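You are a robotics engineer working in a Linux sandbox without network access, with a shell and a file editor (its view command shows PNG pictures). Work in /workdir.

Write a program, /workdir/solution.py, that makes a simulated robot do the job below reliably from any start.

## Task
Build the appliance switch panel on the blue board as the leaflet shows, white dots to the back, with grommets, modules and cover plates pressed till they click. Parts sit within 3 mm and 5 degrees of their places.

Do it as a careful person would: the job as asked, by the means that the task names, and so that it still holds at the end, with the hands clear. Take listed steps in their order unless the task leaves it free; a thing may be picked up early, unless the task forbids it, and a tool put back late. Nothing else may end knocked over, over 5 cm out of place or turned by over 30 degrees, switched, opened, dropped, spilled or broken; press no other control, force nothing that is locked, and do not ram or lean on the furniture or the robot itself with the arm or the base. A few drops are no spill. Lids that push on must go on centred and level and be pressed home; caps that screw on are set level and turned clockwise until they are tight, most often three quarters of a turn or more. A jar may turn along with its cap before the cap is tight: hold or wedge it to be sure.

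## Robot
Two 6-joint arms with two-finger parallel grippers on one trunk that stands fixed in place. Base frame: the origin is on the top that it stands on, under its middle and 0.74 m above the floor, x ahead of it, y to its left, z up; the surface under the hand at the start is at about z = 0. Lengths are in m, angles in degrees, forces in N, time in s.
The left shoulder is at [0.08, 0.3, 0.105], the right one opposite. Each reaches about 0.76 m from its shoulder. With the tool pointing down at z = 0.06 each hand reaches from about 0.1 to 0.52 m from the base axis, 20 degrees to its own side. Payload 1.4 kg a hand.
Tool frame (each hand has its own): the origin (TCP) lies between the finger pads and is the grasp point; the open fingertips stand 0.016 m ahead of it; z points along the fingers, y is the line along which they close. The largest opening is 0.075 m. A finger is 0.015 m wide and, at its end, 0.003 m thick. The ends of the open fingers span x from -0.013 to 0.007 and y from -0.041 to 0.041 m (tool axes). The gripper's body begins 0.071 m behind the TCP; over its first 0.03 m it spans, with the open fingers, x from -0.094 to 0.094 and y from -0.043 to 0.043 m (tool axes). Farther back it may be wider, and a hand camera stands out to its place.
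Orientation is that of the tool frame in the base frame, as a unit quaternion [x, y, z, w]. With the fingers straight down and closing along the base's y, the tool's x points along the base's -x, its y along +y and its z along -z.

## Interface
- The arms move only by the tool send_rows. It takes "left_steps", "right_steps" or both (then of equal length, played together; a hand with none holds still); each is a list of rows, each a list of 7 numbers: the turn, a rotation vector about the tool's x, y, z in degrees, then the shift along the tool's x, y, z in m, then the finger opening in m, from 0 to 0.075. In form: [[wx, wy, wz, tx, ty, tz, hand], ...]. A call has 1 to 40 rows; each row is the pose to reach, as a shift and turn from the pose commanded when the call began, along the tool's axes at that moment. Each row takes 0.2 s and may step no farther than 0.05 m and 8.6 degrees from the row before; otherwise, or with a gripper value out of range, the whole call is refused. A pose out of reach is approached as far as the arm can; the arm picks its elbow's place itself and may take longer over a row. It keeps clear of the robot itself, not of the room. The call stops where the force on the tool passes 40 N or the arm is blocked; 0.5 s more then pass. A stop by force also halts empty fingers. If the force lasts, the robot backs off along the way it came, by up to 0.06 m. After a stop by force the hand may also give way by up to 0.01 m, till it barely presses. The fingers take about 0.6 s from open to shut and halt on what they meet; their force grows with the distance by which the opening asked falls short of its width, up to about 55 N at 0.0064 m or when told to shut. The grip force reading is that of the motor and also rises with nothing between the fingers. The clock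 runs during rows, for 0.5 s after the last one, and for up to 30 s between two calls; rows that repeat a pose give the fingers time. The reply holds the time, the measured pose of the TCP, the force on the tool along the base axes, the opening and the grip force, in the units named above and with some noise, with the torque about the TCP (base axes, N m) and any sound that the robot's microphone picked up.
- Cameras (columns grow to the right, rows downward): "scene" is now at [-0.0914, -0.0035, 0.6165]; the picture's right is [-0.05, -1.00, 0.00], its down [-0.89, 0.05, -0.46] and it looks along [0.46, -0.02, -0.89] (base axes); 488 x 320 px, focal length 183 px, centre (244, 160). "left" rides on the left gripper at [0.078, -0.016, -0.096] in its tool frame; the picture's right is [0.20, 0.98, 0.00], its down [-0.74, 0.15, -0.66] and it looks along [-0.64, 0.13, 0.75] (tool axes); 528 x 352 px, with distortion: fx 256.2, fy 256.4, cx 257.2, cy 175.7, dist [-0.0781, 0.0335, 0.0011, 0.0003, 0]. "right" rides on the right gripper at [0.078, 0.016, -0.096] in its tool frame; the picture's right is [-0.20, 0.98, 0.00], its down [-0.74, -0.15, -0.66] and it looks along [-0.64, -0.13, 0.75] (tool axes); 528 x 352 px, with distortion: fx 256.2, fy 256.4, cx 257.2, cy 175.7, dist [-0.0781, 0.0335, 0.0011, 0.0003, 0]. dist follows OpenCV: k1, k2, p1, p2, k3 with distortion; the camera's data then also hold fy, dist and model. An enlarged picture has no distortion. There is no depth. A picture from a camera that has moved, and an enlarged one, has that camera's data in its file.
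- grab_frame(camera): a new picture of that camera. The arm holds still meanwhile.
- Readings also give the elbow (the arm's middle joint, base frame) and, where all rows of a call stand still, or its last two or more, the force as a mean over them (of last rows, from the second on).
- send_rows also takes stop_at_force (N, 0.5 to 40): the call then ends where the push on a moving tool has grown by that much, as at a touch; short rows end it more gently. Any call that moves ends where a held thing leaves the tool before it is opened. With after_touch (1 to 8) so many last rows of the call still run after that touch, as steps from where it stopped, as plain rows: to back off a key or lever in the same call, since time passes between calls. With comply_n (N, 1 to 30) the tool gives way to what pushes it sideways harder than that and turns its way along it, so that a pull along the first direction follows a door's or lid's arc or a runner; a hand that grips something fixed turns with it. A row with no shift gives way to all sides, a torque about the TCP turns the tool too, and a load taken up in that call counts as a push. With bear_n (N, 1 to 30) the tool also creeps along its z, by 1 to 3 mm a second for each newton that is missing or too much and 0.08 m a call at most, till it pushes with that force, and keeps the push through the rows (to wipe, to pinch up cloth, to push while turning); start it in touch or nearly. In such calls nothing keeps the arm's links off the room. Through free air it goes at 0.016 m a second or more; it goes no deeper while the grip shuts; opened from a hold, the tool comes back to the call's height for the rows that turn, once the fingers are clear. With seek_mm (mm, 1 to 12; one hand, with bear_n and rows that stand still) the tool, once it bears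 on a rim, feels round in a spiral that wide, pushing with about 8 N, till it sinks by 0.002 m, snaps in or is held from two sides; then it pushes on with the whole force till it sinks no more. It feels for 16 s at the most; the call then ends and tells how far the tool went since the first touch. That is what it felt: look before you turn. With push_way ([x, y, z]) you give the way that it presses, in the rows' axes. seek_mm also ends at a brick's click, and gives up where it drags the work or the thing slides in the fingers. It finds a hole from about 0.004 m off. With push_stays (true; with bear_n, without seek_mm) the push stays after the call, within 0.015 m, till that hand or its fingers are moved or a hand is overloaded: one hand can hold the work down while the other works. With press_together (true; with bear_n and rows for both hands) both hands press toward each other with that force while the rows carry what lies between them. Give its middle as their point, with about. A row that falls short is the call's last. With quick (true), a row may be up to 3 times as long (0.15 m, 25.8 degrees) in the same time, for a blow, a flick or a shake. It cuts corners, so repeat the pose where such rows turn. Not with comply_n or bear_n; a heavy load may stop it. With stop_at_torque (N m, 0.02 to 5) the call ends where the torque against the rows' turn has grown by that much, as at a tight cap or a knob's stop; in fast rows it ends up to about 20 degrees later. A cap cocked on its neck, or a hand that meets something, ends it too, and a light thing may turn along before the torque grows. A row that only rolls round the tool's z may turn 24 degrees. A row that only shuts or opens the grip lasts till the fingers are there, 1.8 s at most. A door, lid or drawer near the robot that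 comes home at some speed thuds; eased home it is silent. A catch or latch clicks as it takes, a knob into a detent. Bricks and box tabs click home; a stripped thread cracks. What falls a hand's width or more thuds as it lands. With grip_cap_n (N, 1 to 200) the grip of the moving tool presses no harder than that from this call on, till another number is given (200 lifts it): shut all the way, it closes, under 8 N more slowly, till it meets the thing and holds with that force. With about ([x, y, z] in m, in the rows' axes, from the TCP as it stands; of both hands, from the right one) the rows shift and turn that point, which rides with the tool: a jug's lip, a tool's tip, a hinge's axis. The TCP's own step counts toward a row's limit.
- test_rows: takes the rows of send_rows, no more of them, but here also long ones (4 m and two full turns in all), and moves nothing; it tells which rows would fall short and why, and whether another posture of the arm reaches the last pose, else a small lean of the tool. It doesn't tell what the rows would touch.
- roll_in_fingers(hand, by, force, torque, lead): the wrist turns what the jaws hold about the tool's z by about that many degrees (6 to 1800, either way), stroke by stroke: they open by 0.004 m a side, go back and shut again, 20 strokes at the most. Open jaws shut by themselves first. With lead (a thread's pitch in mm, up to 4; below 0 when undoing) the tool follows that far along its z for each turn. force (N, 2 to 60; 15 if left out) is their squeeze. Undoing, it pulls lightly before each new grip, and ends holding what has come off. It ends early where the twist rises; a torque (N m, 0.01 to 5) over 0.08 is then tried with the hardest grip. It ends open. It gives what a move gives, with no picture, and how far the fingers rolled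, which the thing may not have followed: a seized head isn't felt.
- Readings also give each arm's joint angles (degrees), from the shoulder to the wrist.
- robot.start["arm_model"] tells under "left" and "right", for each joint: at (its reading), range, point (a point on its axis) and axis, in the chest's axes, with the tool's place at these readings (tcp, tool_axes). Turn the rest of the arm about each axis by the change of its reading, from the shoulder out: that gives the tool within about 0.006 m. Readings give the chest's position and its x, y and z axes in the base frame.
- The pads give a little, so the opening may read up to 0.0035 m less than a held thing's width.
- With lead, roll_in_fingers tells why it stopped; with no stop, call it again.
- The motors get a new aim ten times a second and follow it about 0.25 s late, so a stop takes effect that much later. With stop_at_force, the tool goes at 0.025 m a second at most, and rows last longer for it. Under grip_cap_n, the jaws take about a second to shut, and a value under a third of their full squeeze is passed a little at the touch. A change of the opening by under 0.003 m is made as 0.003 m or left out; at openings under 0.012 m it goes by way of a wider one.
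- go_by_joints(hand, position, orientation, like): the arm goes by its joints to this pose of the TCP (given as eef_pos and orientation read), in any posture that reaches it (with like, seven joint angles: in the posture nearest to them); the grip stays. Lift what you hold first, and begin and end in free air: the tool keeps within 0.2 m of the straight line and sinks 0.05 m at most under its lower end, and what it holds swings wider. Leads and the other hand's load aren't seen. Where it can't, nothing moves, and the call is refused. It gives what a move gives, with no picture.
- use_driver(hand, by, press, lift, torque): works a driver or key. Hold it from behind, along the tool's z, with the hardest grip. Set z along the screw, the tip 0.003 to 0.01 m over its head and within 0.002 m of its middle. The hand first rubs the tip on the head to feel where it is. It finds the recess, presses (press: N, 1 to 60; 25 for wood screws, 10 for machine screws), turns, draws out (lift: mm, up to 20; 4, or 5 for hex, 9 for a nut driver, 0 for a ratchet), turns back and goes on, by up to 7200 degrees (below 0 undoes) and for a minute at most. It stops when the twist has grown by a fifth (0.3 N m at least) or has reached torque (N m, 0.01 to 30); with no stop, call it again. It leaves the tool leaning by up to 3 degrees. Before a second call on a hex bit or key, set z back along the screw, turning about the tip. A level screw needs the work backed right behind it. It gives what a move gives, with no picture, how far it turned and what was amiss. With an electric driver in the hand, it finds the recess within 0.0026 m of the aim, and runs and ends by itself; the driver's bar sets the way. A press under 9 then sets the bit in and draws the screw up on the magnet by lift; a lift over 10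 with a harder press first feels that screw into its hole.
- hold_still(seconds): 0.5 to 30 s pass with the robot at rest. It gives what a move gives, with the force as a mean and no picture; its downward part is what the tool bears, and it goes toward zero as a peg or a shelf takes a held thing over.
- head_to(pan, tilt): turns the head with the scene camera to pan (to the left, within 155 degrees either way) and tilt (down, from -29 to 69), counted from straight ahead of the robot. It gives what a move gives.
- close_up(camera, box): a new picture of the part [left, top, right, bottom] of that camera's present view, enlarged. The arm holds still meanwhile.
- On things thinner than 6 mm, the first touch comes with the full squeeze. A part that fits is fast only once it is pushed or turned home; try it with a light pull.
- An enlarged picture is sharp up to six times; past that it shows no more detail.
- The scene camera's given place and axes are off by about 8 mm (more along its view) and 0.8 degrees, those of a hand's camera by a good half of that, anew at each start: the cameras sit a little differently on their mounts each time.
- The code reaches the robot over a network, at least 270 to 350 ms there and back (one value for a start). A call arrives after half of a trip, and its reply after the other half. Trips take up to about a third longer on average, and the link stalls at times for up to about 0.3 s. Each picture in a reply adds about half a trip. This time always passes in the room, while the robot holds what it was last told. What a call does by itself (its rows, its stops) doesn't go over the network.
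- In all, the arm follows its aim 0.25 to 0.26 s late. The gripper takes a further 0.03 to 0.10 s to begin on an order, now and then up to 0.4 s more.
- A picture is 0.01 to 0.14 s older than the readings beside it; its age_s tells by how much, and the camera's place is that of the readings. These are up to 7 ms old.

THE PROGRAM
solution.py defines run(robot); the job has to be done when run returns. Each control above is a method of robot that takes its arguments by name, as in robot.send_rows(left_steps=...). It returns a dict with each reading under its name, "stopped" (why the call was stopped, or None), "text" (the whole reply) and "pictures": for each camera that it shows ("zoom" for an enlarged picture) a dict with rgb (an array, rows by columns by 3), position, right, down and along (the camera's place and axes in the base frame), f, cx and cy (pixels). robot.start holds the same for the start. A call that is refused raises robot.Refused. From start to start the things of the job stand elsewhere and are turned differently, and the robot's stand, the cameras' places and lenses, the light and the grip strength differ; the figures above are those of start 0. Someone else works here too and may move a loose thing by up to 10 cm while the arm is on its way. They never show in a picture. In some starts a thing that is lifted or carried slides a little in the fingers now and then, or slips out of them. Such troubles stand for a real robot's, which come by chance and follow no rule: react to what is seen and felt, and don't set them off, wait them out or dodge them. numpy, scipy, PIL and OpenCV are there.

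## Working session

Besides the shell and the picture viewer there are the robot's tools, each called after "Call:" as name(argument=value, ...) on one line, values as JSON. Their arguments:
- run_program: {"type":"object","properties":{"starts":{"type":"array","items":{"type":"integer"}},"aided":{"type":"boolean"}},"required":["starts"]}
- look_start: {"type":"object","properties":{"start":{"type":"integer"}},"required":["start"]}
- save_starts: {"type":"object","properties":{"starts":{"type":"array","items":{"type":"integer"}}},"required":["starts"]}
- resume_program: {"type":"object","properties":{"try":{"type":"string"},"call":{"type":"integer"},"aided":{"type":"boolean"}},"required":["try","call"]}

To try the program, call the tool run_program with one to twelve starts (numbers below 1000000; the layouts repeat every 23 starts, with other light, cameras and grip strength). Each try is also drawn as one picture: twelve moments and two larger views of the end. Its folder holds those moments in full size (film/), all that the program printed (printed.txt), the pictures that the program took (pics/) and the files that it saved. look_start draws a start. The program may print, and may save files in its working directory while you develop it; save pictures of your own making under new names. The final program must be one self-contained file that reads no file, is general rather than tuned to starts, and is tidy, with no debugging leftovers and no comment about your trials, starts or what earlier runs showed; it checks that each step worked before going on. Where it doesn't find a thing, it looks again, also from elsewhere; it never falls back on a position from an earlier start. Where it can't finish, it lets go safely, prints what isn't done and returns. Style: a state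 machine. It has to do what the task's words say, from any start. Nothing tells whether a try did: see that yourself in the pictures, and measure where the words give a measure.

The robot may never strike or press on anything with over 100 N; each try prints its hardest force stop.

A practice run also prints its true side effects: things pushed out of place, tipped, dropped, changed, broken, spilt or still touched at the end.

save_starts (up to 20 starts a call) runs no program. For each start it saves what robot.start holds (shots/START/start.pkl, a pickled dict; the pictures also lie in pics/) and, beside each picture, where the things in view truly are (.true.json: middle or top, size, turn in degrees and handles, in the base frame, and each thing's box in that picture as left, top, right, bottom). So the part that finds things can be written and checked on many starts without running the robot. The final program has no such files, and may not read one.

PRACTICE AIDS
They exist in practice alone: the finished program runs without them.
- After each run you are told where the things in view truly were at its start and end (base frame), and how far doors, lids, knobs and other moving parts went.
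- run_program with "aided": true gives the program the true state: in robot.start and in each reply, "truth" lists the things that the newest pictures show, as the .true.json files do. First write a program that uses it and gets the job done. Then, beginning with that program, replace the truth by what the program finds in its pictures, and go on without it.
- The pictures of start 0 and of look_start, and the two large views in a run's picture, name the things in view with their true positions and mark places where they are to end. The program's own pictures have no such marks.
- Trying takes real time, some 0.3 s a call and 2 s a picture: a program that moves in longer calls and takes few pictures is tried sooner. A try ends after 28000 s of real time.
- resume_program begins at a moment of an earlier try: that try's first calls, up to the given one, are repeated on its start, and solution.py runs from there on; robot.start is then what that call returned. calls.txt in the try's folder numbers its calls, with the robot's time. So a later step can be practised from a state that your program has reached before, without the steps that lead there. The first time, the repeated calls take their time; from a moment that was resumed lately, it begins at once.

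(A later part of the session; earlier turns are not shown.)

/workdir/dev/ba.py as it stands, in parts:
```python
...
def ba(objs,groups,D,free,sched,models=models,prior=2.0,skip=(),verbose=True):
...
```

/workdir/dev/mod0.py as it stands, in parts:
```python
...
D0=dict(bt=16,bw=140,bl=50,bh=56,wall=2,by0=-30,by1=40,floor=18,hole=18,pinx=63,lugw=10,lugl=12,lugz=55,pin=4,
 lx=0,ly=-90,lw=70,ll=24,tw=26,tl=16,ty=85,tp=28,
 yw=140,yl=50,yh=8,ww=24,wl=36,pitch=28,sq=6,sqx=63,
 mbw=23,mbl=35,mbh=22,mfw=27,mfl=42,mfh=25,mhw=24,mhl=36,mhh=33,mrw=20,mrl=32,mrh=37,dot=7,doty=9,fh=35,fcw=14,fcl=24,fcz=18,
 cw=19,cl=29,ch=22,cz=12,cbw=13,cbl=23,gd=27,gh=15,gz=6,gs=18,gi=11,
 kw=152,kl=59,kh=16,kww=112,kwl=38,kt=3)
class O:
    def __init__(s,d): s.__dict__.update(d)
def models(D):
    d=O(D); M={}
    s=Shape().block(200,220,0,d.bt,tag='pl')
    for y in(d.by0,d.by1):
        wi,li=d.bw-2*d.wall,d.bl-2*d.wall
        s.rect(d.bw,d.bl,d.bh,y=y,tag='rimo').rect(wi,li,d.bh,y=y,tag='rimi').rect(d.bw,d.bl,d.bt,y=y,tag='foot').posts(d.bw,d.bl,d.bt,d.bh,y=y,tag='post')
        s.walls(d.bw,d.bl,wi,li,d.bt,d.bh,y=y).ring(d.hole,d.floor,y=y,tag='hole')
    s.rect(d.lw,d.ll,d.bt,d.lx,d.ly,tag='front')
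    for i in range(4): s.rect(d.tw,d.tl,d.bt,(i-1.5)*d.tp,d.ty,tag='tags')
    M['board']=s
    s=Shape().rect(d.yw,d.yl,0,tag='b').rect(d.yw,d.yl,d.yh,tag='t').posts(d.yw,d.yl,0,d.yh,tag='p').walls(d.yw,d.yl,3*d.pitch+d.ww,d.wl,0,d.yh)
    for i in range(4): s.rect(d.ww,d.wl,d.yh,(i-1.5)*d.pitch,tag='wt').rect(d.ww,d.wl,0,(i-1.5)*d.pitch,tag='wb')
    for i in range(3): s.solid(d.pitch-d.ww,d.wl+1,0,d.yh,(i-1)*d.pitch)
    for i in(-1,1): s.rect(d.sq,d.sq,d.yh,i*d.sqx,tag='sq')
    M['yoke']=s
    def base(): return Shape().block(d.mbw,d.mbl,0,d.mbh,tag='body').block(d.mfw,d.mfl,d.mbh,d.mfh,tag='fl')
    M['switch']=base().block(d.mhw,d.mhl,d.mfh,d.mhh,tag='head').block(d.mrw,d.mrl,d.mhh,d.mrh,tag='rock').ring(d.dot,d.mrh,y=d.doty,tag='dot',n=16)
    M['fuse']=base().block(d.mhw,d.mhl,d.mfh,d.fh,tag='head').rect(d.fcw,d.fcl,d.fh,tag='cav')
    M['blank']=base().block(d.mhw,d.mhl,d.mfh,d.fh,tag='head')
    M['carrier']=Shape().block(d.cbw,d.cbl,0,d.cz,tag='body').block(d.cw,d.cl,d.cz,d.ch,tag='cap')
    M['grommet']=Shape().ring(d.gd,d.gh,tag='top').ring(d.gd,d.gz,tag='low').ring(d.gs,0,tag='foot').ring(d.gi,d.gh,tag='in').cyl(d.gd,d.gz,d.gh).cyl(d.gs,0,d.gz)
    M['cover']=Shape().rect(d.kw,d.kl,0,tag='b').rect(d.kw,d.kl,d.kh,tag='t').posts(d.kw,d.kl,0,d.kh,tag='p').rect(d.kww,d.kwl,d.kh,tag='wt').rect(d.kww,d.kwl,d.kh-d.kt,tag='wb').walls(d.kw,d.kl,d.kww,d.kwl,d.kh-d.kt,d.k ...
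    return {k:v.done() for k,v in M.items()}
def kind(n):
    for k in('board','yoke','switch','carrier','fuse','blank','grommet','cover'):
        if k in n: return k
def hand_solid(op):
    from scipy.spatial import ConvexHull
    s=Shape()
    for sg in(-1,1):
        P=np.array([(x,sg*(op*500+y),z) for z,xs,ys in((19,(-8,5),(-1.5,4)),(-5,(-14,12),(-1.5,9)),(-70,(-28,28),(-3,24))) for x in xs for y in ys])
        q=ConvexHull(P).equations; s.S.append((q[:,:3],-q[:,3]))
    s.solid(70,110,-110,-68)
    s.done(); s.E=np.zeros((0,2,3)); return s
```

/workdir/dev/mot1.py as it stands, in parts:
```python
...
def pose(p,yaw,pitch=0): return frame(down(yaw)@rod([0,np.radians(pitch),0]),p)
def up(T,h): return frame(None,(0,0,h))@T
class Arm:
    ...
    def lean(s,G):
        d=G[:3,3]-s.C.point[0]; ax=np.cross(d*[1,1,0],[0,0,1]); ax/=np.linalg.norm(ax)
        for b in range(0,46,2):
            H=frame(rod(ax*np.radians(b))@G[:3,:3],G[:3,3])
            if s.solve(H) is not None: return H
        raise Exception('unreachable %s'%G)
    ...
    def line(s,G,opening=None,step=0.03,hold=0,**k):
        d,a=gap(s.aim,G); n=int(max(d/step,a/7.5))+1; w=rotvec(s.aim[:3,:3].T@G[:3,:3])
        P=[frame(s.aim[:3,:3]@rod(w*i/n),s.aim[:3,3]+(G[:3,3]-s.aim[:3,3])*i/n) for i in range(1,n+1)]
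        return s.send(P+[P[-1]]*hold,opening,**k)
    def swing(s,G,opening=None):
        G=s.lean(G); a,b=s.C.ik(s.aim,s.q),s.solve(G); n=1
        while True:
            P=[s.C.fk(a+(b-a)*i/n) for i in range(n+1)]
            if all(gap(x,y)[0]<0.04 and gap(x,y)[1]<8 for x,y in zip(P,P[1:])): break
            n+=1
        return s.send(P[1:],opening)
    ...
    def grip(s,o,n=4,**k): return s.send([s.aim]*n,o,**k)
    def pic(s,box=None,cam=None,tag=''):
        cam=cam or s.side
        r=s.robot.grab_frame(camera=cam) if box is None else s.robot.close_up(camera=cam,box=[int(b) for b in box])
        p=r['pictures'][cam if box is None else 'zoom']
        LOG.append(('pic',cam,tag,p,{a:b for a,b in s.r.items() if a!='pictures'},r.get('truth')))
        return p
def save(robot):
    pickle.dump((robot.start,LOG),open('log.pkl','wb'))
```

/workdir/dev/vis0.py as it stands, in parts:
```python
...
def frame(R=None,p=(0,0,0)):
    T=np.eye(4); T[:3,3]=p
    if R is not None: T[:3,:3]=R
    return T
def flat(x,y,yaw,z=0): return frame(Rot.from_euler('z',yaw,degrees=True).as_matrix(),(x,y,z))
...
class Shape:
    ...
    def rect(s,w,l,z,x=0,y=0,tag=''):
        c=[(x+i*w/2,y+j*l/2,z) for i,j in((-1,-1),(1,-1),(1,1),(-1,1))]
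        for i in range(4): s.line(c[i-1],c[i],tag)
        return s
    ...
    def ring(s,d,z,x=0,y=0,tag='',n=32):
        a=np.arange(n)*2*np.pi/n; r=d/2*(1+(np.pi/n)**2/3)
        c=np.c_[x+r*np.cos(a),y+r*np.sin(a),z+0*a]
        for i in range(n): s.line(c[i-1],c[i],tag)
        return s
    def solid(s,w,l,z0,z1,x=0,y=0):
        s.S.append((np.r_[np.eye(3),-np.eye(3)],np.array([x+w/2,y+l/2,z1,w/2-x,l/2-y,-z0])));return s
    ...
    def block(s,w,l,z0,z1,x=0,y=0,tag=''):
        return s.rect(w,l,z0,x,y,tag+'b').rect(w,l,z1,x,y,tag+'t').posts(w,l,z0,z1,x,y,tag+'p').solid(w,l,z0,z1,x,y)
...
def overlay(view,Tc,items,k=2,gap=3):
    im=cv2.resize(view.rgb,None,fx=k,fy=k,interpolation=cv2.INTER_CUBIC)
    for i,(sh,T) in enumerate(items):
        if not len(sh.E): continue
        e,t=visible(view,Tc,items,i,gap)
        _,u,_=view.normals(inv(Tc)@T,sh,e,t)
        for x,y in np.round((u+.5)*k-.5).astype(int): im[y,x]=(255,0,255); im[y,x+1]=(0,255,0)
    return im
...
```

View /workdir/pics/m.png

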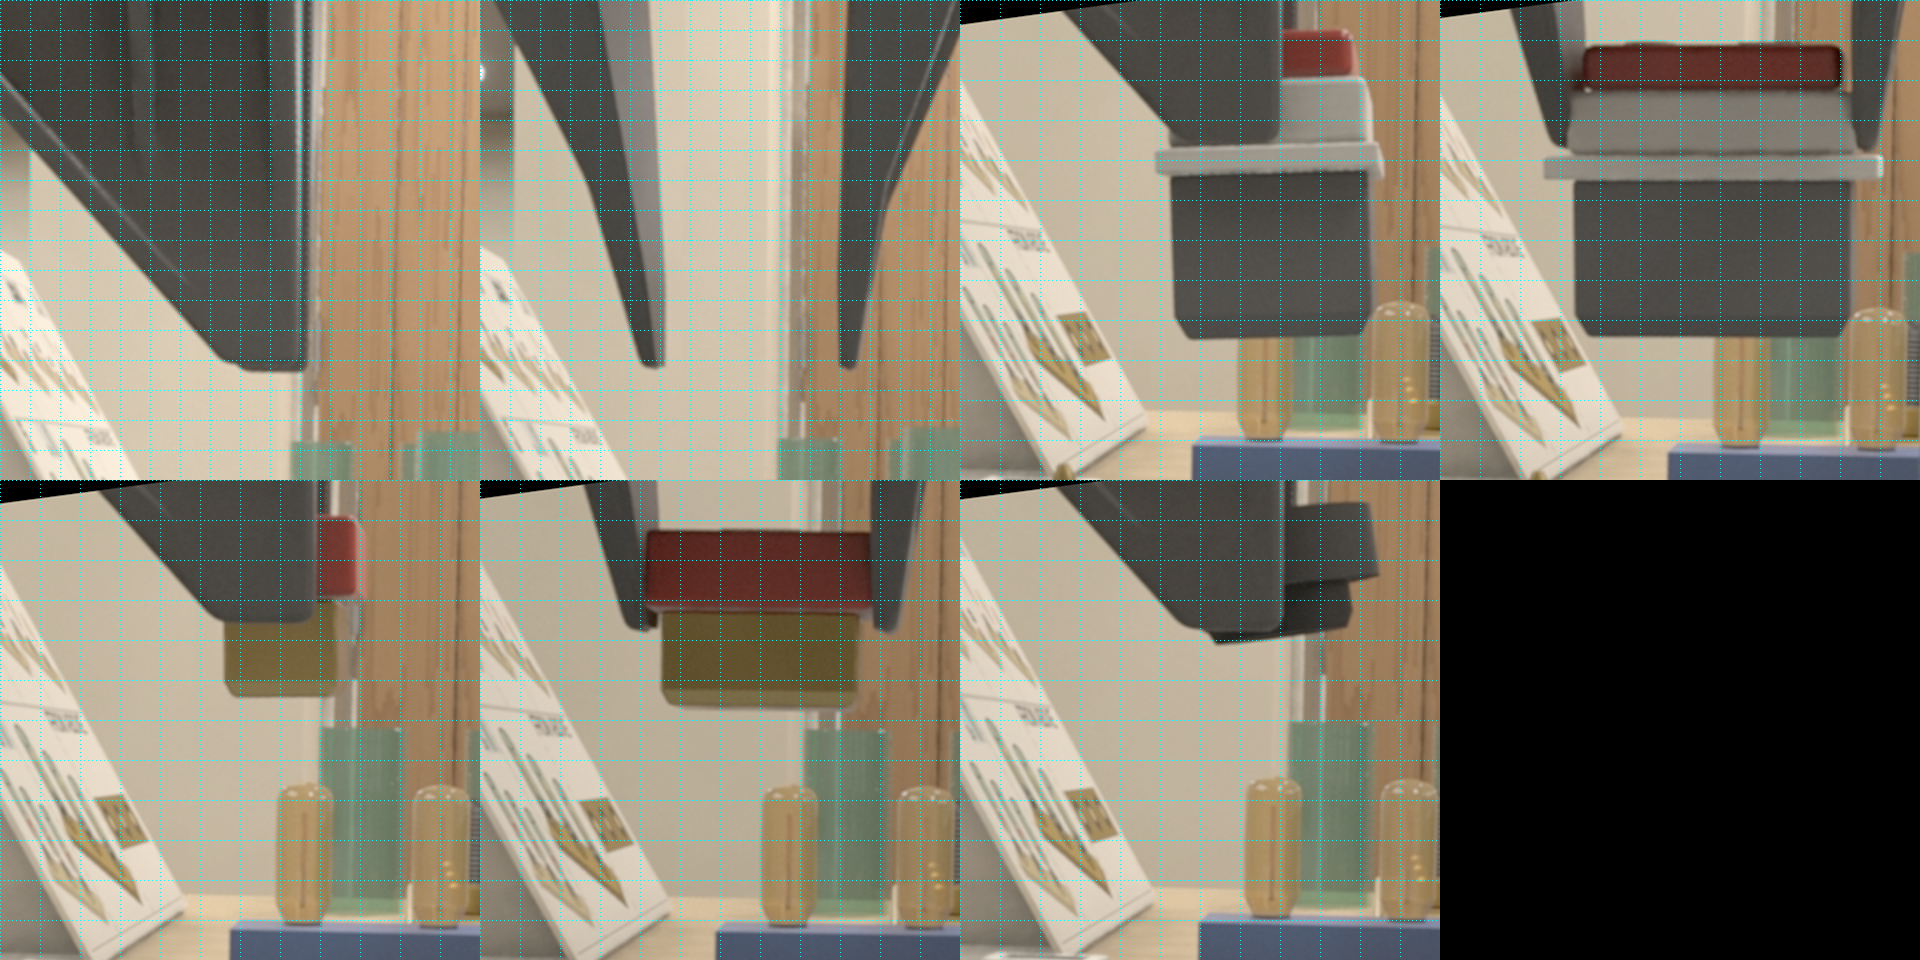

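```bash
cd /workdir; python3 - <<'EOF'
import re
s=open('dev/mod0.py').read()
s=s.replace("Shape().block(d.mbw,d.mbl,0,d.mbh,tag='body')","Shape().block(d.mbw,d.mbl,d.mc,d.mbh,tag='body')")
s=s.replace("Shape().block(d.cbw,d.cbl,0,d.cz,tag='body')","Shape().block(d.cbw,d.cbl,d.cc,d.cz,tag='body')")
s=s.replace(".ring(d.gs,0,tag='foot')",".ring(d.gs,d.gc,tag='foot')")
s=s.replace(".block(d.mhw,d.mhl,d.mfh,d.fh,tag='head').rect(d.fcw",".block(d.fhw,d.fhl,d.mfh,d.fh,tag='head').rect(d.fcw")
s=s.replace("M['blank']=base().block(d.mhw,d.mhl,d.mfh,d.fh,tag='head')","M['blank']=base().block(d.bhw,d.bhl,d.mfh,d.bhh,tag='head')")
s=s.replace("class O:","""D0.update(mc=2.2,cc=2,gc=2,fhw=24,fhl=36,bhw=24,bhl=36,bhh=35,mbw=24,mbl=34.6,mbh=20,mfh=23,mhh=31,mrh=36.5,fcw=15.2,fcl=26,cw=18.6,cl=28.6,cbw=14.5,cbl=24.5,gd=26.6,gs=18.5,gi=10,
 bt=18,bw=141,bl=53.4,bh=54,wall=2,by0=-36,by1=42,floor=20,hole=20,lx=0,ly=-94,lw=66,ll=21,tw=26.5,tl=15,ty=97,ww=25.4,wl=36.4,kww=114,kwl=40)
class O:""")
s=s.replace("P=np.array([(x,sg*(op*500+y),z) for z,xs,ys in((19,(-8,5),(-1.5,4)),(-5,(-14,12),(-1.5,9)),(-70,(-28,28),(-3,24))) for x in xs for y in ys])","P=np.array([(x,sg*(op*500+y),z) for z,xs,ys in((19,(-9,9),(-2,5)),(-60,(-70,11),(-2,28))) for x in xs for y in ys])")
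open('dev/mod0.py','w').write(s)
EOF
cat > dev/ba2.py <<'EOF'
from ba import *
objs,groups,_=pickle.load(open('/workdir/dev/cal2.pkl','rb'))
D=dict(D0)
free=[k for k in D if k not in('yw','yl','yh','kw','kl','kh','pinx','lugw','lugl','lugz','pin','fcz','fh','ch','gh')]
D=ba(objs,groups,D,free,[(1.2,0,0),(.8,0,0),(.6,0,0),(.4,0,0),(.4,0,1),(.3,0,1),(.3,0,1),(.25,0,1),(.25,0,1),(.2,0,1),(.2,0,1)],prior=1)
pickle.dump((objs,groups,D),open('/workdir/dev/cal3.pkl','wb'))
M=models(D)
for g in groups:
    print(np.round(np.degrees(Rot.from_matrix(g['T'][:3,:3]@g['views'][0].T[:3,:3].T).as_rotvec()),2),np.round((g['T'][:3,3]-g['views'][0].T[:3,3])*1e3,1))
ims=[overlay(groups[a]['views'][b],groups[a]['T'],[(M[k],T) for k,T in objs]+[(hand_solid(.075),groups[a]['T']@groups[a]['hand'])],k=2,gap=3) for a,b in((0,1),(0,2),(4,1),(9,3))]
Image.fromarray(np.vstack([np.hstack(ims[0:2]),np.hstack(ims[2:])])).save('/workdir/pics/m.png')
EOF
cd dev; python3 ba2.py
```

```text
1.2 16457 0.856 1.134
0.8 16419 0.822 0.85
0.6 16294 0.788 0.746
0.4 16282 0.722 0.649
0.4 16273 0.738 0.58
0.3 16179 0.69 0.539
0.3 16157 0.692 0.526
0.25 16163 0.658 0.507
0.25 16169 0.66 0.497
0.2 16167 0.62 0.46
0.2 16207 0.621 0.458
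bt=18.42(0.10) bw=140.47(0.08) bl=54.32(0.04) bh=54.07(0.10) wall=2.49(0.02) by0=-35.44(0.07) by1=42.71(0.07) floor=19.83(0.20) hole=19.91(0.11) lx=0.32(0.19) ly=-93.93(0.08) lw=64.51(0.35) ll=20.48(0.12) tw=27.02(0.15) tl=14.02(0.11) ty=96.95(0.08) tp=28.14(0.07) ww=25.44(0.09) wl=36.52(0.10) pitch=28.00(0.05) sq=6.04(0.19) sqx=63.56(0.15) mbw=23.68(0.15) mbl=34.79(0.16) mbh=20.22(0.15) mfw=26.70(0.06) mfl=42.15(0.09) mfh=22.88(0.12) mhw=23.65(0.08) mhl=35.39(0.13) mhh=30.23(0.16) mrw=19.80(0.07) mrl=31.30(0.10) mrh=37.24(0.14) dot=7.24(0.14) doty=8.95(0.10) fcw=15.41(0.13) fcl=26.23(0.14) cw=18.34(0.17) cl=27.61(0.18) cz=11.66(0.25) cbw=14.51(0.44) cbl=24.46(0.39) gd=27.23(0.35) gz=5.89(0.43) gs=18.50(1.00) gi=11.10(0.36) kww=113.90(0.53) kwl=40.06(0.38) kt=3.00(1.00) mc=2.75(0.21) cc=1.35(0.42) gc=2.00(1.00) fhw=24.07(0.10) fhl=35.83(0.11) bhw=22.82(0.11) bhl=35.59(0.15) bhh=34.31(0.21)
blank:bodyb:0.45/11 blank:bodyp:0.40/5 blank:flb:0.63/11 blank:flp:0.41/5 blank:flt:0.46/8 blank:headb:0.50/4 blank:headp:0.47/2 blank:headt:0.63/8 board:foot:0.44/2 board:front:0.55/10 board:hole:0.54/31 board:plb:0.58/5 board:plp:0.63/18 board:plt:0.63/11 board:post:0.41/2 board:rimi:0.66/10 board:rimo:0.65/31 board:tags:0.61/28 carrier:bodyb:0.47/3 carrier:bodyp:0.28/1 carrier:capb:0.48/1 carrier:capp:0.31/1 carrier:capt:0.39/2 cover:b:0.63/12 cover:p:0.29/2 cover:t:0.68/9 cover:wb:0.00/6 cover:wt:0.70/14 fuse:bodyb:0.76/13 fuse:bodyp:0.75/16 fuse:cav:0.83/27 fuse:flb:0.80/27 fuse:flp:0.59/7 fuse:flt:0.63/10 fuse:headb:0.53/4 fuse:headp:0.72/8 fuse:headt:0.83/18 grommet:in:0.70/8 grommet:low:0.46/15 grommet:top:0.37/9 switch:bodyb:0.70/8 switch:bodyp:0.54/9 switch:dot:0.66/33 switch:flb:0.69/21 switch:flp:0.50/9 switch:flt:0.59/14 switch:headb:0.64/4 switch:headp:0.52/5 switch:headt:0.66/6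 switch:rockb:0.69/19 switch:rockp:0.59/19 switch:rockt:0.73/13 yoke:b:0.67/10 yoke:p:0.54/11 yoke:sq:0.69/24 yoke:t:0.68/9 yoke:wb:0.65/8 yoke:wt:0.66/13
[-0.83  3.26 -1.71] [ 3.5 -3.3  3.6]
[-0.33  3.23 -1.88] [7.7 4.8 5.5]
[-1.89  0.58 -1.76] [11.2 10.4 -3.5]
[-1.99  2.86 -1.23] [ 5.1 -3.4  0.9]
[ 0.1   0.55 -1.79] [-0.6  8.5  4.7]
[-1.81  1.4  -1.96] [-6.4  3.9  5.9]
[ 0.74  0.27 -1.84] [9.2 2.  5.4]
[-1.    1.11 -1.98] [ 1.3 -5.5  0.7]
[-2.31  0.18 -1.63] [-5.9  1.1  4.9]
[-1.77  0.56 -1.31] [-6.5  1.9  4.7]
```

View /workdir/pics/m.png

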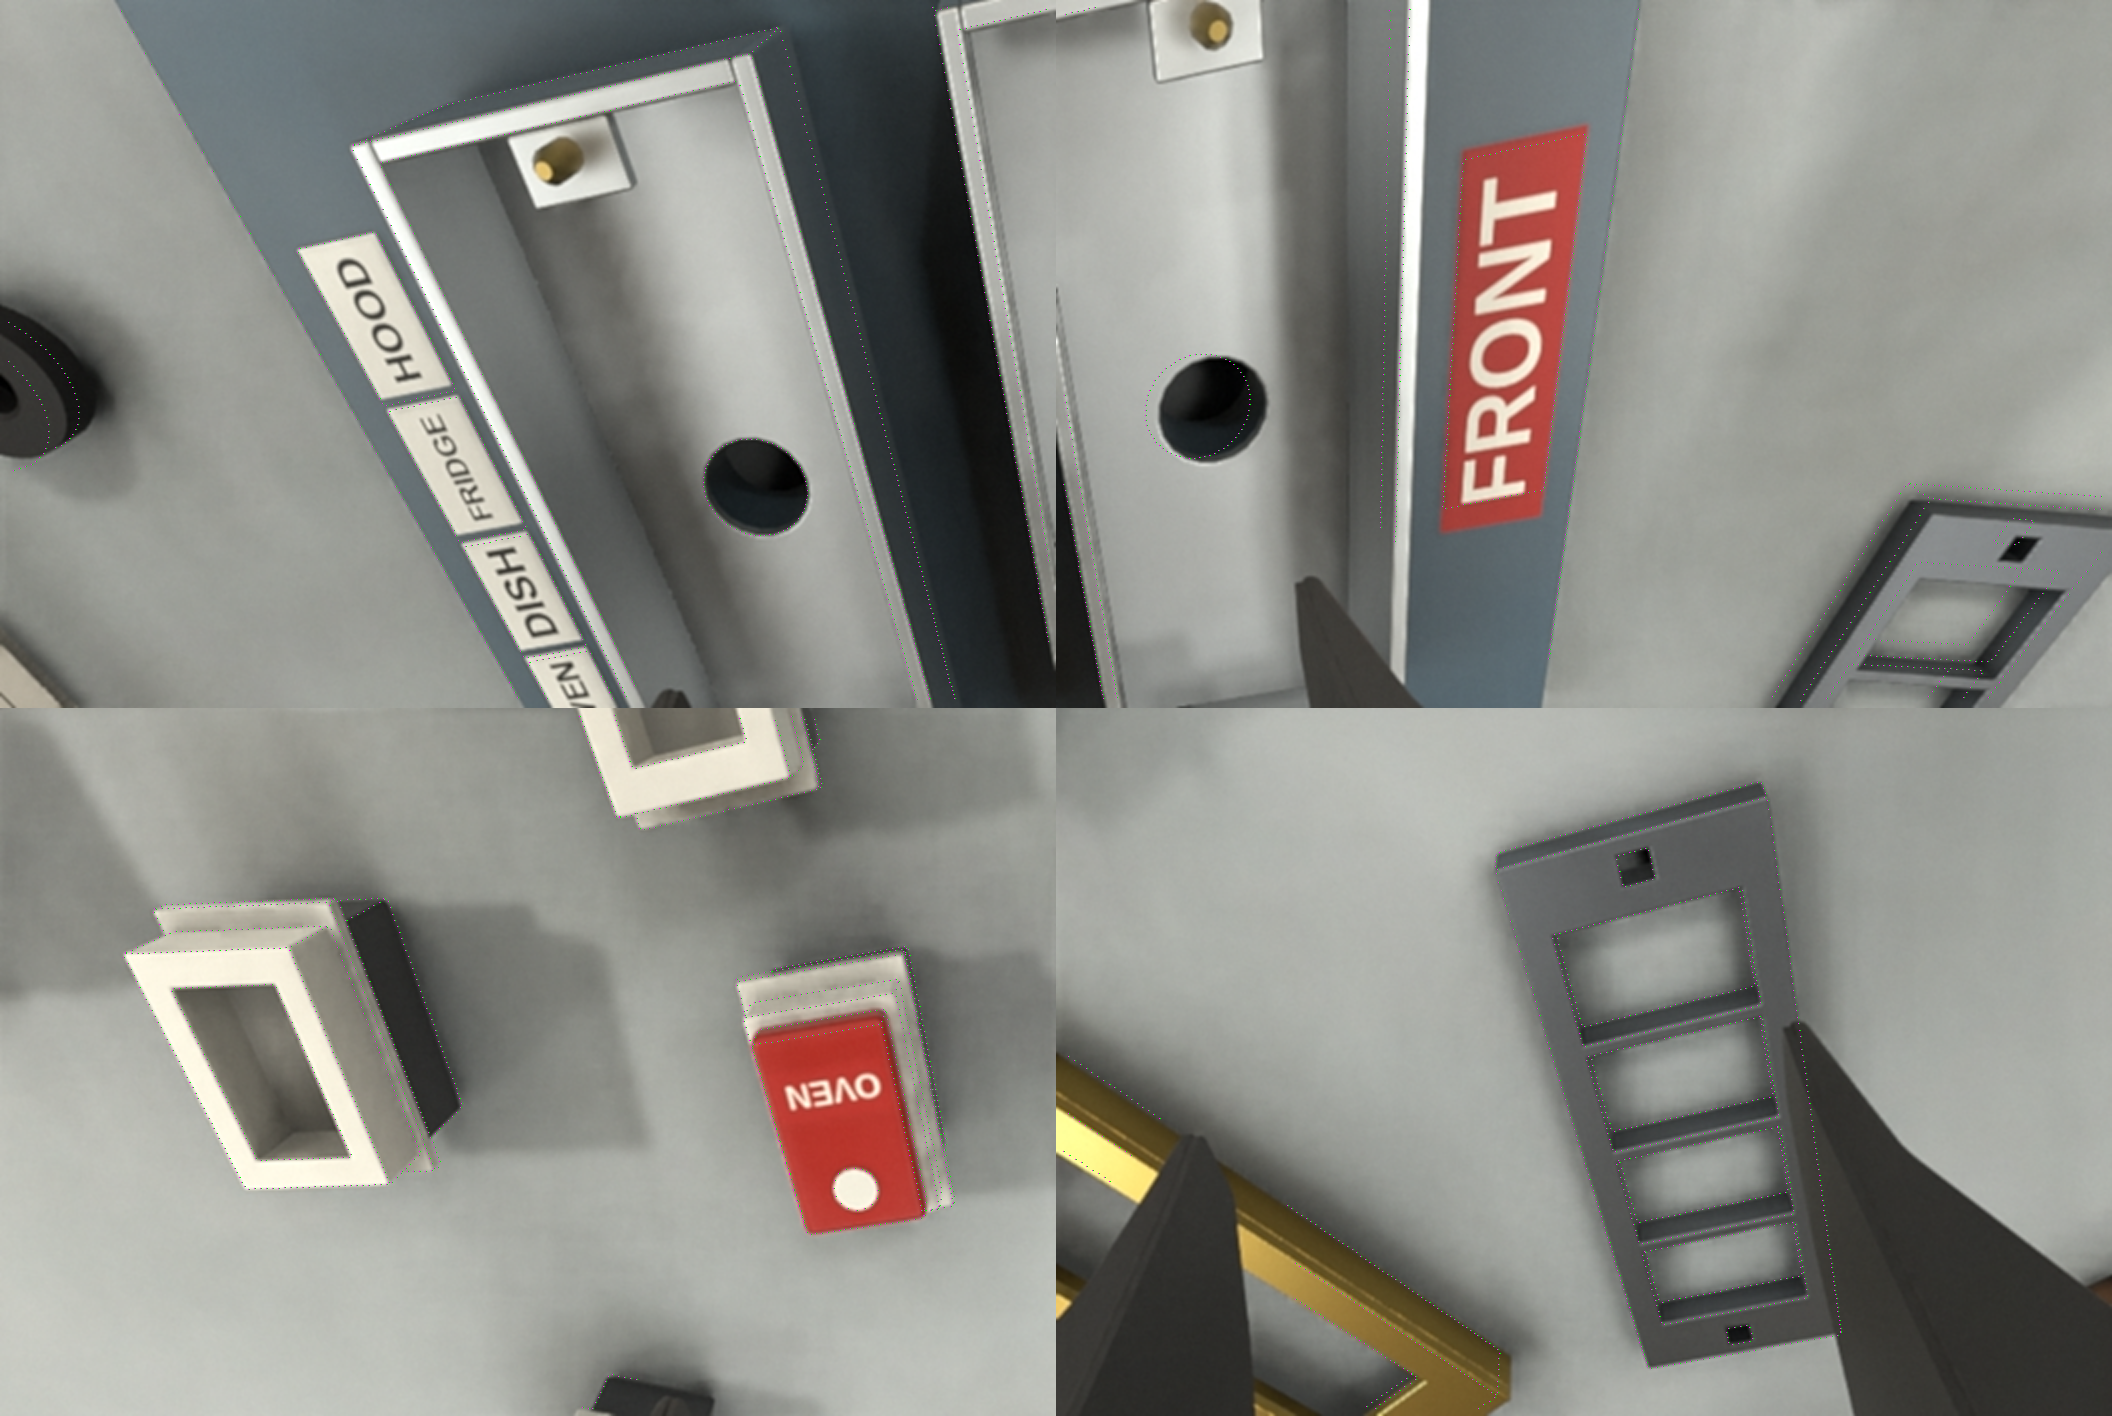

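```bash
cd /workdir; python3 - <<'EOF'
s=open('dev/mod0.py').read()
s=s.replace(".ring(d.hole,d.floor,y=y,tag='hole')\n",".ring(d.hole,d.floor,y=y,tag='hole')\n        for i in(-1,1): s.rect(d.lugw,d.lugl,d.lugz,i*d.lugx,y,tag='lug').ring(d.pin,d.pinz,i*d.pinx,y,tag='pin',n=8).solid(4,4,54,64,i*d.pinx,y)\n")
s=s.replace("class O:","D0.update(lugx=63,lugw=9,lugl=12,lugz=54,pin=2.2,pinz=66,pinx=63.5)\nclass O:")
open('dev/mod0.py','w').write(s)
EOF
cat > dev/ba3.py <<'EOF'
from ba import *
objs,groups,D1=pickle.load(open('/workdir/dev/cal3.pkl','rb'))
th=json.load(open('/workdir/shots/0/pics/000_scene.true.json'))['things']
th.append(dict(name='white fuse module',centre=[0.327,-0.492,0],yaw=-93))
objs=[(kind(t['name']),flat(*t['centre'][:2],t['yaw'])) for t in th]
D=dict(D0); D.update({k:v for k,v in D1.items() if not k.startswith(('lug','pin'))}); D.update(by0=-38,by1=42,bl=54,bw=140,wall=2.5,bt=18,lw=68,ll=21,ly=-94,lx=0,cw=18.6,cl=28.6,gd=26.6,gi=10,tw=26.5)
free=[k for k in D if k not in('yw','yl','yh','kw','kl','kh','fcz','fh','ch','gh')]
D=ba(objs,groups,D,free,[(3,1,0),(2,1,0),(1.5,1,0),(1.2,0,0),(.8,0,0),(.6,0,0),(.4,0,0),(.4,0,1),(.3,0,1),(.3,0,1),(.25,0,1),(.25,0,1),(.2,0,1),(.2,0,1)],prior=1,verbose=False)
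pickle.dump((objs,groups,D),open('/workdir/dev/cal4.pkl','wb'))
M=models(D)
for g in groups:
    print(np.round(np.degrees(Rot.from_matrix(g['T'][:3,:3]@g['views'][0].T[:3,:3].T).as_rotvec()),2),np.round((g['T'][:3,3]-g['views'][0].T[:3,3])*1e3,1))
print([np.round((T[:2,3]-t['centre'][:2])*1e3,1).tolist() for (k,T),t in zip(objs,th)])
ims=[overlay(groups[a]['views'][b],groups[a]['T'],[(M[k],T) for k,T in objs]+[(hand_solid(.075),groups[a]['T']@groups[a]['hand'])],k=2,gap=3) for a,b in((0,2),(7,3))]
Image.fromarray(np.hstack(ims[0:2])).save('/workdir/pics/m.png')
EOF
cd dev; python3 ba3.py
```

```text
bt=20.91(0.09) bw=140.04(0.06) bl=55.94(0.04) bh=55.53(0.09) wall=2.72(0.02) by0=-39.90(0.05) by1=40.18(0.05) floor=23.68(0.16) hole=19.89(0.09) pinx=63.57(0.10) lugw=9.17(0.10) lugl=13.78(0.11) lugz=55.59(0.13) pin=2.00(0.13) lx=0.92(0.16) ly=-94.16(0.06) lw=67.82(0.31) ll=20.14(0.10) tw=26.27(0.13) tl=14.35(0.11) ty=96.48(0.07) tp=28.05(0.06) ww=25.56(0.08) wl=36.34(0.10) pitch=27.96(0.04) sq=5.94(0.18) sqx=63.60(0.14) mbw=23.54(0.14) mbl=34.63(0.14) mbh=20.42(0.14) mfw=26.70(0.07) mfl=42.10(0.09) mfh=23.01(0.11) mhw=23.69(0.08) mhl=35.37(0.12) mhh=30.33(0.14) mrw=19.64(0.07) mrl=30.99(0.10) mrh=37.71(0.13) dot=7.24(0.12) doty=9.03(0.09) fcw=15.23(0.12) fcl=26.26(0.14) cw=18.51(0.13) cl=28.27(0.13) cz=12.88(0.21) cbw=13.83(0.34) cbl=24.47(0.30) gd=26.98(0.28) gz=5.93(0.35) gs=18.50(1.00) gi=11.21(0.34) kww=112.77(0.55) kwl=39.94(0.36) kt=2.99(0.74) mc=2.55(0.19) cc=1.66(0.33) gc=2.00(1.00) fhw=23.87(0.10) fhl=35.86(0.11) bhw=23.30(0.11) bhl=35.65(0.14) bhh=34.66(0.17) lugx=62.87(0.06) pinz=65.99(0.18)
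blank:bodyb:0.82/14 blank:bodyp:0.72/18 blank:flb:0.75/12 blank:flp:0.52/6 blank:flt:0.43/7 blank:headb:0.56/5 blank:headp:0.59/5 blank:headt:0.76/9 board:foot:0.68/4 board:front:0.71/11 board:hole:0.84/39 board:lug:0.80/22 board:pin:0.74/15 board:plb:0.49/4 board:plp:0.54/17 board:plt:0.80/12 board:post:0.62/5 board:rimi:0.80/21 board:rimo:0.83/34 board:tags:0.82/30 carrier:bodyb:0.70/7 carrier:bodyp:0.65/13 carrier:capb:0.75/10 carrier:capp:0.63/23 carrier:capt:0.79/16 cover:b:0.82/12 cover:p:0.67/10 cover:t:0.66/16 cover:wb:0.85/29 cover:wt:0.78/18 fuse:bodyb:0.79/14 fuse:bodyp:0.81/18 fuse:cav:0.84/27 fuse:flb:0.82/27 fuse:flp:0.63/8 fuse:flt:0.63/11 fuse:headb:0.60/4 fuse:headp:0.73/7 fuse:headt:0.84/19 grommet:in:0.67/8 grommet:low:0.74/20 grommet:top:0.75/17 switch:bodyb:0.75/10 switch:bodyp:0.69/20 switch:dot:0.85/34 switch:flb:0.77/24 switch:flp:0.45/9 switch:flt:0.63/16 switch:headb:0.63/4 switch:headp:0.58/6 switch:headt:0.66/7 switch:rockb:0.69/18 switch:rockp:0.50/21 switch:rockt:0.70/13 yoke:b:0.66/13 yoke:p:0.66/14 yoke:sq:0.77/30 yoke:t:0.73/11 yoke:wb:0.68/10 yoke:wt:0.71/11
[-0.89  1.15 -1.69] [-6.3 -3.1  4.9]
[-0.2   1.14 -1.78] [-2.2  4.2  5.4]
[-0.22  0.58 -1.67] [5.3 4.6 3.6]
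[-1.28  1.02 -1.9 ] [-4.5 -6.8  3.7]
[ 0.58  0.81 -1.75] [-0.3  6.9  5.8]
[ 0.04  1.33 -1.9 ] [-7.  -2.5  4.3]
[ 0.9   0.2  -1.71] [8.5 1.3 5.6]
[-1.41  1.11 -1.96] [-5.4 -5.   5.8]
[-1.41  0.58 -1.84] [-4.2 -1.5  2.9]
[-1.31  0.66 -1.67] [-6.2  0.6  2.8]
[[0.1, -0.2], [-0.5, -0.0], [-0.0, 0.3], [-0.0, 0.3], [-0.2, 0.3], [0.5, -0.1], [0.0, 0.8], [-0.2, -0.2], [0.0, 0.0], [0.2, -0.4], [0.1, -0.2], [-0.2, -0.5], [0.1, 0.2], [0.2, 0.1], [0.3, -0.3], [-0.3, 0.2], [-0.0, -0.2]]
```

View /workdir/pics/m.png

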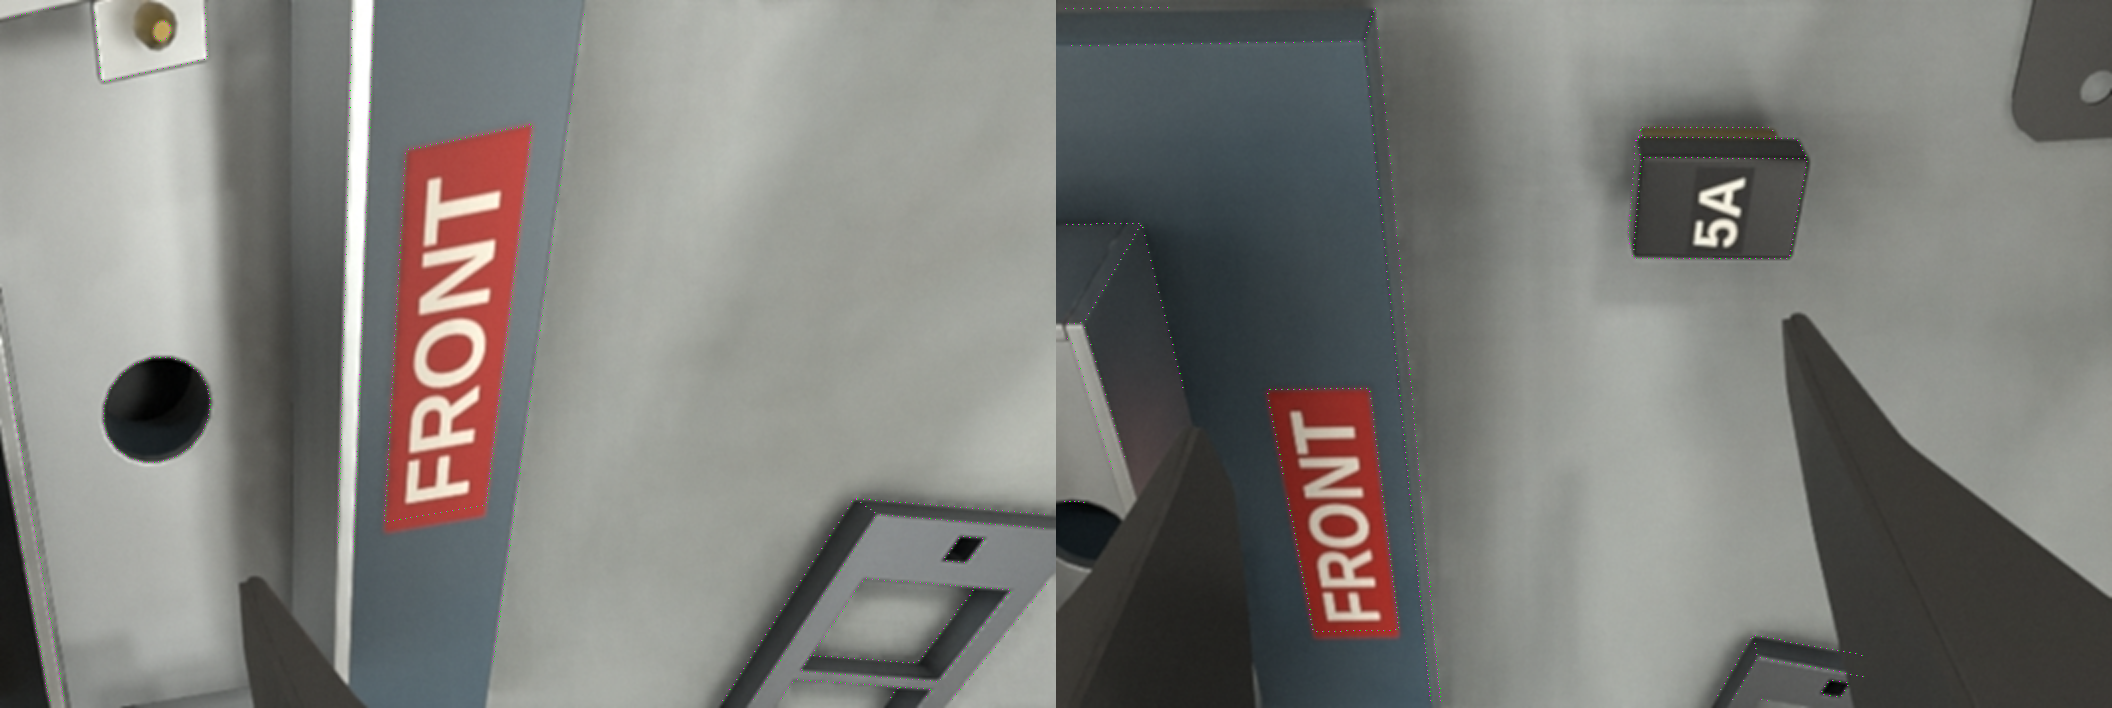

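```bash
cd /workdir; cat > solution.py <<'EOF'
import sys; sys.path.insert(0,'/workdir/dev')
from mot1 import *
def run(robot):
    A=Arm(robot,'right'); rng=np.random.default_rng(1)
    try:
        A.line(A.lean(up(A.T,0.03)))
        A.swing(pose([0.17,-0.08,0.13],243))
        for o in (0.075,0.04,0.012):
            A.grip(o); A.pic([140,100,380,260],tag='finger')
        A.grip(0.075)
        n=0
        while n<26:
            r,th,z,j,al=rng.uniform(.14,.44),rng.uniform(-25,60),rng.uniform(.11,.15),rng.uniform(-100,100),rng.uniform(0,16)
            G=A.lean(pose([.06+r*np.cos(np.radians(th)),-.3+r*np.sin(np.radians(th)),z],th+180-j,-al))
            if r<.2 and abs(j)<60: continue
            A.swing(G); n+=1
            A.pic([0,0,528,352],tag='cal_full')
            if n%3==0:
                A.line(A.aim@frame(None,(0.004,0.004,-0.004)));A.pic([0,0,528,352],tag='cal_full')
    finally: save(robot)
EOF
```

```text
(no output)
```

Call:
run_program(starts=[1,4,9,13], aided=true)

```text
start 1: the program ran to its end; ended at 118 s after 77 calls; force stops 0; side effects: none; picture: runs/011_start1/film.png
truly, at the start (base frame, m): blue mounting board middle [0.371, -0.151, 0.033], turned -90.0 degrees; grid yoke middle [0.163, 0.058, 0.004], turned -78.0 degrees; grid yoke middle [0.284, 0.059, 0.004], turned -100.0 degrees; black fuse carrier middle [0.144, -0.175, 0.011], turned -111.0 degrees; red fuse carrier middle [0.145, -0.282, 0.011], turned -113.0 degrees; brass cover plate middle [0.406, 0.07, 0.008], turned -85.0 degrees; cable grommet middle [0.432, -0.286, 0.008], turned -83.0 degrees; brass cover plate middle [0.512, 0.117, 0.008], turned -88.0 degrees; red switch module middle [0.388, -0.343, 0.019], turned -91.0 degrees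; green switch module middle [0.223, -0.221, 0.019], turned -89.0 degrees; blue switch module middle [0.455, -0.333, 0.019], turned -101.0 degrees; yellow switch module middle [0.3, -0.385, 0.019], turned -94.0 degrees; grey blank module middle [0.369, -0.293, 0.018], turned -94.0 degrees; white fuse module middle [0.304, -0.294, 0.018], turned -100.0 degrees; white fuse module middle [0.379, -0.398, 0.018], turned -81.0 degrees; white fuse module middle [0.358, -0.484, 0.018], turned -65.0 degrees
truly, at the end (base frame, m): blue mounting board middle [0.371, -0.151, 0.033], turned -90.0 degrees; grid yoke middle [0.163, 0.058, 0.004], turned -78.0 degrees; grid yoke middle [0.284, 0.059, 0.004], turned -100.0 degrees; black fuse carrier middle [0.144, -0.175, 0.011], turned -111.0 degrees; red fuse carrier middle [0.145, -0.282, 0.011], turned -113.0 degrees; cable grommet middle [0.206, -0.396, 0.008], turned -115.0 degrees; brass cover plate middle [0.406, 0.07, 0.008], turned -85.0 degrees; cable grommet middle [0.432, -0.286, 0.008], turned -83.0 degrees; brass cover plate middle [0.512, 0.117, 0.008], turned -88.0 degrees; red switch module middle [0.388, -0.343, 0.019], turned -91.0 degrees; green switch module middle [0.223, -0.221, 0.019], turned -89.0 degrees; blue switch module middle [0.455, -0.333, 0.019], turned -101.0 degrees; yellow switch module middle [0.3, -0.385, 0.019], turned -94.0 degrees; grey blank module middle [0.369, -0.293, 0.018], turned -94.0 degrees; white fuse module middle [0.304, -0.294, 0.018], turned -100.0 degrees; white fuse module middle [0.379, -0.398, 0.018], turned -81.0 degrees

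start 4: the program ran to its end; ended at 118 s after 77 calls; force stops 0; side effects: none; picture: runs/011_start4/film.png
truly, at the start (base frame, m): blue mounting board middle [0.362, -0.135, 0.033], turned -89.0 degrees; grid yoke middle [0.173, -0.013, 0.004], turned -126.0 degrees; grid yoke middle [0.308, 0.063, 0.004], turned -76.0 degrees; black fuse carrier middle [0.114, -0.177, 0.011], turned -93.0 degrees; red fuse carrier middle [0.172, -0.343, 0.011], turned -126.0 degrees; cable grommet middle [0.24, -0.445, 0.008], turned -113.0 degrees; brass cover plate middle [0.405, 0.1, 0.008], turned -97.0 degrees; cable grommet middle [0.474, -0.297, 0.008], turned -105.0 degrees; brass cover plate middle [0.49, 0.075, 0.008], turned -90.0 degrees; red switch module middle [0.413, -0.342, 0.019], turned -110.0 degrees; green switch module middle [0.194, -0.212, 0.019], turned -91.0 degrees; blue switch module middle [0.479, -0.443, 0.019], turned -73.0 degrees; yellow switch module middle [0.324, -0.391, 0.019], turned -95.0 degrees; grey blank module middle [0.386, -0.277, 0.018], turned -85.0 degrees; white fuse module middle [0.315, -0.336, 0.018], turned -61.0 degrees; white fuse module middle [0.4, -0.419, 0.018], turned -96.0 degrees
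truly, at the end (base frame, m): blue mounting board middle [0.362, -0.135, 0.033], turned -89.0 degrees; grid yoke middle [0.173, -0.013, 0.004], turned -126.0 degrees; grid yoke middle [0.308, 0.063, 0.004], turned -76.0 degrees; black fuse carrier middle [0.114, -0.177, 0.011], turned -93.0 degrees; red fuse carrier middle [0.172, -0.343, 0.011], turned -126.0 degrees; cable grommet middle [0.24, -0.445, 0.008], turned -113.0 degrees; brass cover plate middle [0.405, 0.1, 0.008], turned -97.0 degrees; cable grommet middle [0.474, -0.297, 0.008], turned -105.0 degrees; brass cover plate middle [0.49, 0.075, 0.008], turned -90.0 degrees; green switch module middle [0.194, -0.212, 0.019], turned -91.0 degrees; yellow switch module middle [0.324, -0.391, 0.019], turned -95.0 degrees; grey blank module middle [0.386, -0.277, 0.018], turned -85.0 degrees; white fuse module middle [0.315, -0.336, 0.018], turned -61.0 degrees; white fuse module middle [0.4, -0.419, 0.018], turned -96.0 degrees; white fuse module middle [0.328, -0.451, 0.018], turned -106.0 degrees; oak parquet block middle [0.37, 0.3, 0.009], turned -90.0 degrees

start 9: the program crashed; ended at 0 s after 1 calls; force stops 0; side effects: none; picture: runs/011_start9/film.png
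truly, at the start (base frame, m): blue mounting board middle [0.284, -0.142, 0.033], turned -85.0 degrees; grid yoke middle [0.171, 0.079, 0.004], turned -108.0 degrees; grid yoke middle [0.281, 0.106, 0.004], turned -93.0 degrees; black fuse carrier middle [0.24, -0.283, 0.011], turned -85.0 degrees; cable grommet middle [0.192, -0.487, 0.008], turned -92.0 degrees; brass cover plate middle [0.406, 0.1, 0.008], turned -97.0 degrees; cable grommet middle [0.433, -0.15, 0.008], turned -90.0 degrees; brass cover plate middle [0.537, 0.079, 0.008], turned -92.0 degrees; red switch module middle [0.419, -0.334, 0.019], turned -73.0 degrees; green switch module middle [0.445, -0.196, 0.019], turned -101.0 degrees; blue switch module middle [0.334, -0.504, 0.019], turned -85.0 degrees; yellow switch module middle [0.318, -0.4, 0.019], turned -95.0 degrees; grey blank module middle [0.379, -0.284, 0.018], turned -89.0 degrees; white fuse module middle [0.305, -0.323, 0.018], turned -93.0 degrees; white fuse module middle [0.399, -0.415, 0.018], turned -96.0 degrees; white fuse module middle [0.29, -0.445, 0.018], turned -87.0 degrees
truly, at the end (base frame, m): blue mounting board middle [0.284, -0.142, 0.033], turned -85.0 degrees; grid yoke middle [0.171, 0.079, 0.004], turned -108.0 degrees; grid yoke middle [0.281, 0.106, 0.004], turned -93.0 degrees; black fuse carrier middle [0.24, -0.283, 0.011], turned -85.0 degrees; cable grommet middle [0.192, -0.487, 0.008], turned -92.0 degrees; brass cover plate middle [0.406, 0.1, 0.008], turned -97.0 degrees; cable grommet middle [0.433, -0.15, 0.008], turned -90.0 degrees; brass cover plate middle [0.537, 0.079, 0.008], turned -92.0 degrees; red switch module middle [0.419, -0.334, 0.019], turned -73.0 degrees; green switch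 module middle [0.445, -0.196, 0.019], turned -101.0 degrees; blue switch module middle [0.334, -0.504, 0.019], turned -85.0 degrees; yellow switch module middle [0.318, -0.4, 0.019], turned -95.0 degrees; grey blank module middle [0.379, -0.284, 0.018], turned -89.0 degrees; white fuse module middle [0.305, -0.323, 0.018], turned -93.0 degrees; white fuse module middle [0.399, -0.415, 0.018], turned -96.0 degrees; white fuse module middle [0.29, -0.445, 0.018], turned -87.0 degrees
Traceback (most recent call last):
  File "solution.py", line 6, in run
    A.line(A.lean(up(A.T,0.03)))
    ~~~~~~^^^^^^^^^^^^^^^^^^^^^^
  File "/workdir/dev/mot1.py", line 41, in line
    return s.send(P+[P[-1]]*hold,opening,**k)
           ~~~~~~^^^^^^^^^^^^^^^^^^^^^^^^^^^^
  File "/workdir/dev/mot1.py", line 32, in send
    s.r=s.robot.send_rows(**{s.side+'_steps':rows},**k); s.aim=P[-1]
        ~~~~~~~~~~~~~~~~~^^^^^^^^^^^^^^^^^^^^^^^^^^^^^^
Refused: 0.0752 is not a number from 0 to 0.075

start 13: the program ran to its end; ended at 117 s after 77 calls; force stops 0; side effects: none; picture: runs/011_start13/film.png
truly, at the start (base frame, m): blue mounting board middle [0.317, -0.135, 0.033], turned -90.0 degrees; grid yoke middle [0.209, 0.1, 0.004], turned -98.0 degrees; grid yoke middle [0.31, 0.103, 0.004], turned -89.0 degrees; black fuse carrier middle [0.107, -0.158, 0.011], turned -100.0 degrees; cable grommet middle [0.136, -0.431, 0.008], turned -73.0 degrees; brass cover plate middle [0.388, 0.074, 0.008], turned -94.0 degrees; cable grommet middle [0.463, -0.283, 0.008], turned -107.0 degrees; brass cover plate middle [0.563, 0.065, 0.008], turned -103.0 degrees; red switch module middle [0.444, -0.36, 0.019], turned -86.0 degrees; green switch module middle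 [0.288, -0.276, 0.019], turned -88.0 degrees; yellow switch module middle [0.309, -0.401, 0.019], turned -88.0 degrees; grey blank module middle [0.38, -0.278, 0.018], turned -96.0 degrees; white fuse module middle [0.368, -0.333, 0.018], turned -85.0 degrees; white fuse module middle [0.371, -0.411, 0.018], turned -117.0 degrees; white fuse module middle [0.306, -0.333, 0.018], turned -69.0 degrees; oak parquet block middle [0.37, 0.3, 0.009], turned -90.0 degrees
truly, at the end (base frame, m): blue mounting board middle [0.317, -0.135, 0.033], turned -90.0 degrees; grid yoke middle [0.209, 0.1, 0.004], turned -98.0 degrees; grid yoke middle [0.31, 0.103, 0.004], turned -89.0 degrees; black fuse carrier middle [0.107, -0.158, 0.011], turned -100.0 degrees; red fuse carrier middle [0.225, -0.374, 0.011], turned -86.0 degrees; brass cover plate middle [0.388, 0.074, 0.008], turned -94.0 degrees; cable grommet middle [0.463, -0.283, 0.008], turned -107.0 degrees; brass cover plate middle [0.563, 0.065, 0.008], turned -103.0 degrees; green switch module middle [0.288, -0.276, 0.019], turned -88.0 degrees; blue switch module middle [0.293, -0.495, 0.019], turned -89.0 degrees; yellow switch module middle [0.309, -0.401, 0.019], turned -88.0 degrees; grey blank module middle [0.38, -0.278, 0.018], turned -96.0 degrees; white fuse module middle [0.368, -0.333, 0.018], turned -85.0 degrees; white fuse module middle [0.371, -0.411, 0.018], turned -117.0 degrees; white fuse module middle [0.306, -0.333, 0.018], turned -69.0 degrees; oak parquet block middle [0.37, 0.3, 0.009], turned -90.0 degrees
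```

```bash
ls /workdir/runs
```

```text
002_start1
003_start0
004_start19
005_start0
006_start0
007_start0
008_start0
009_start0
010_start0
011_start1
011_start13
011_start4
011_start9
```

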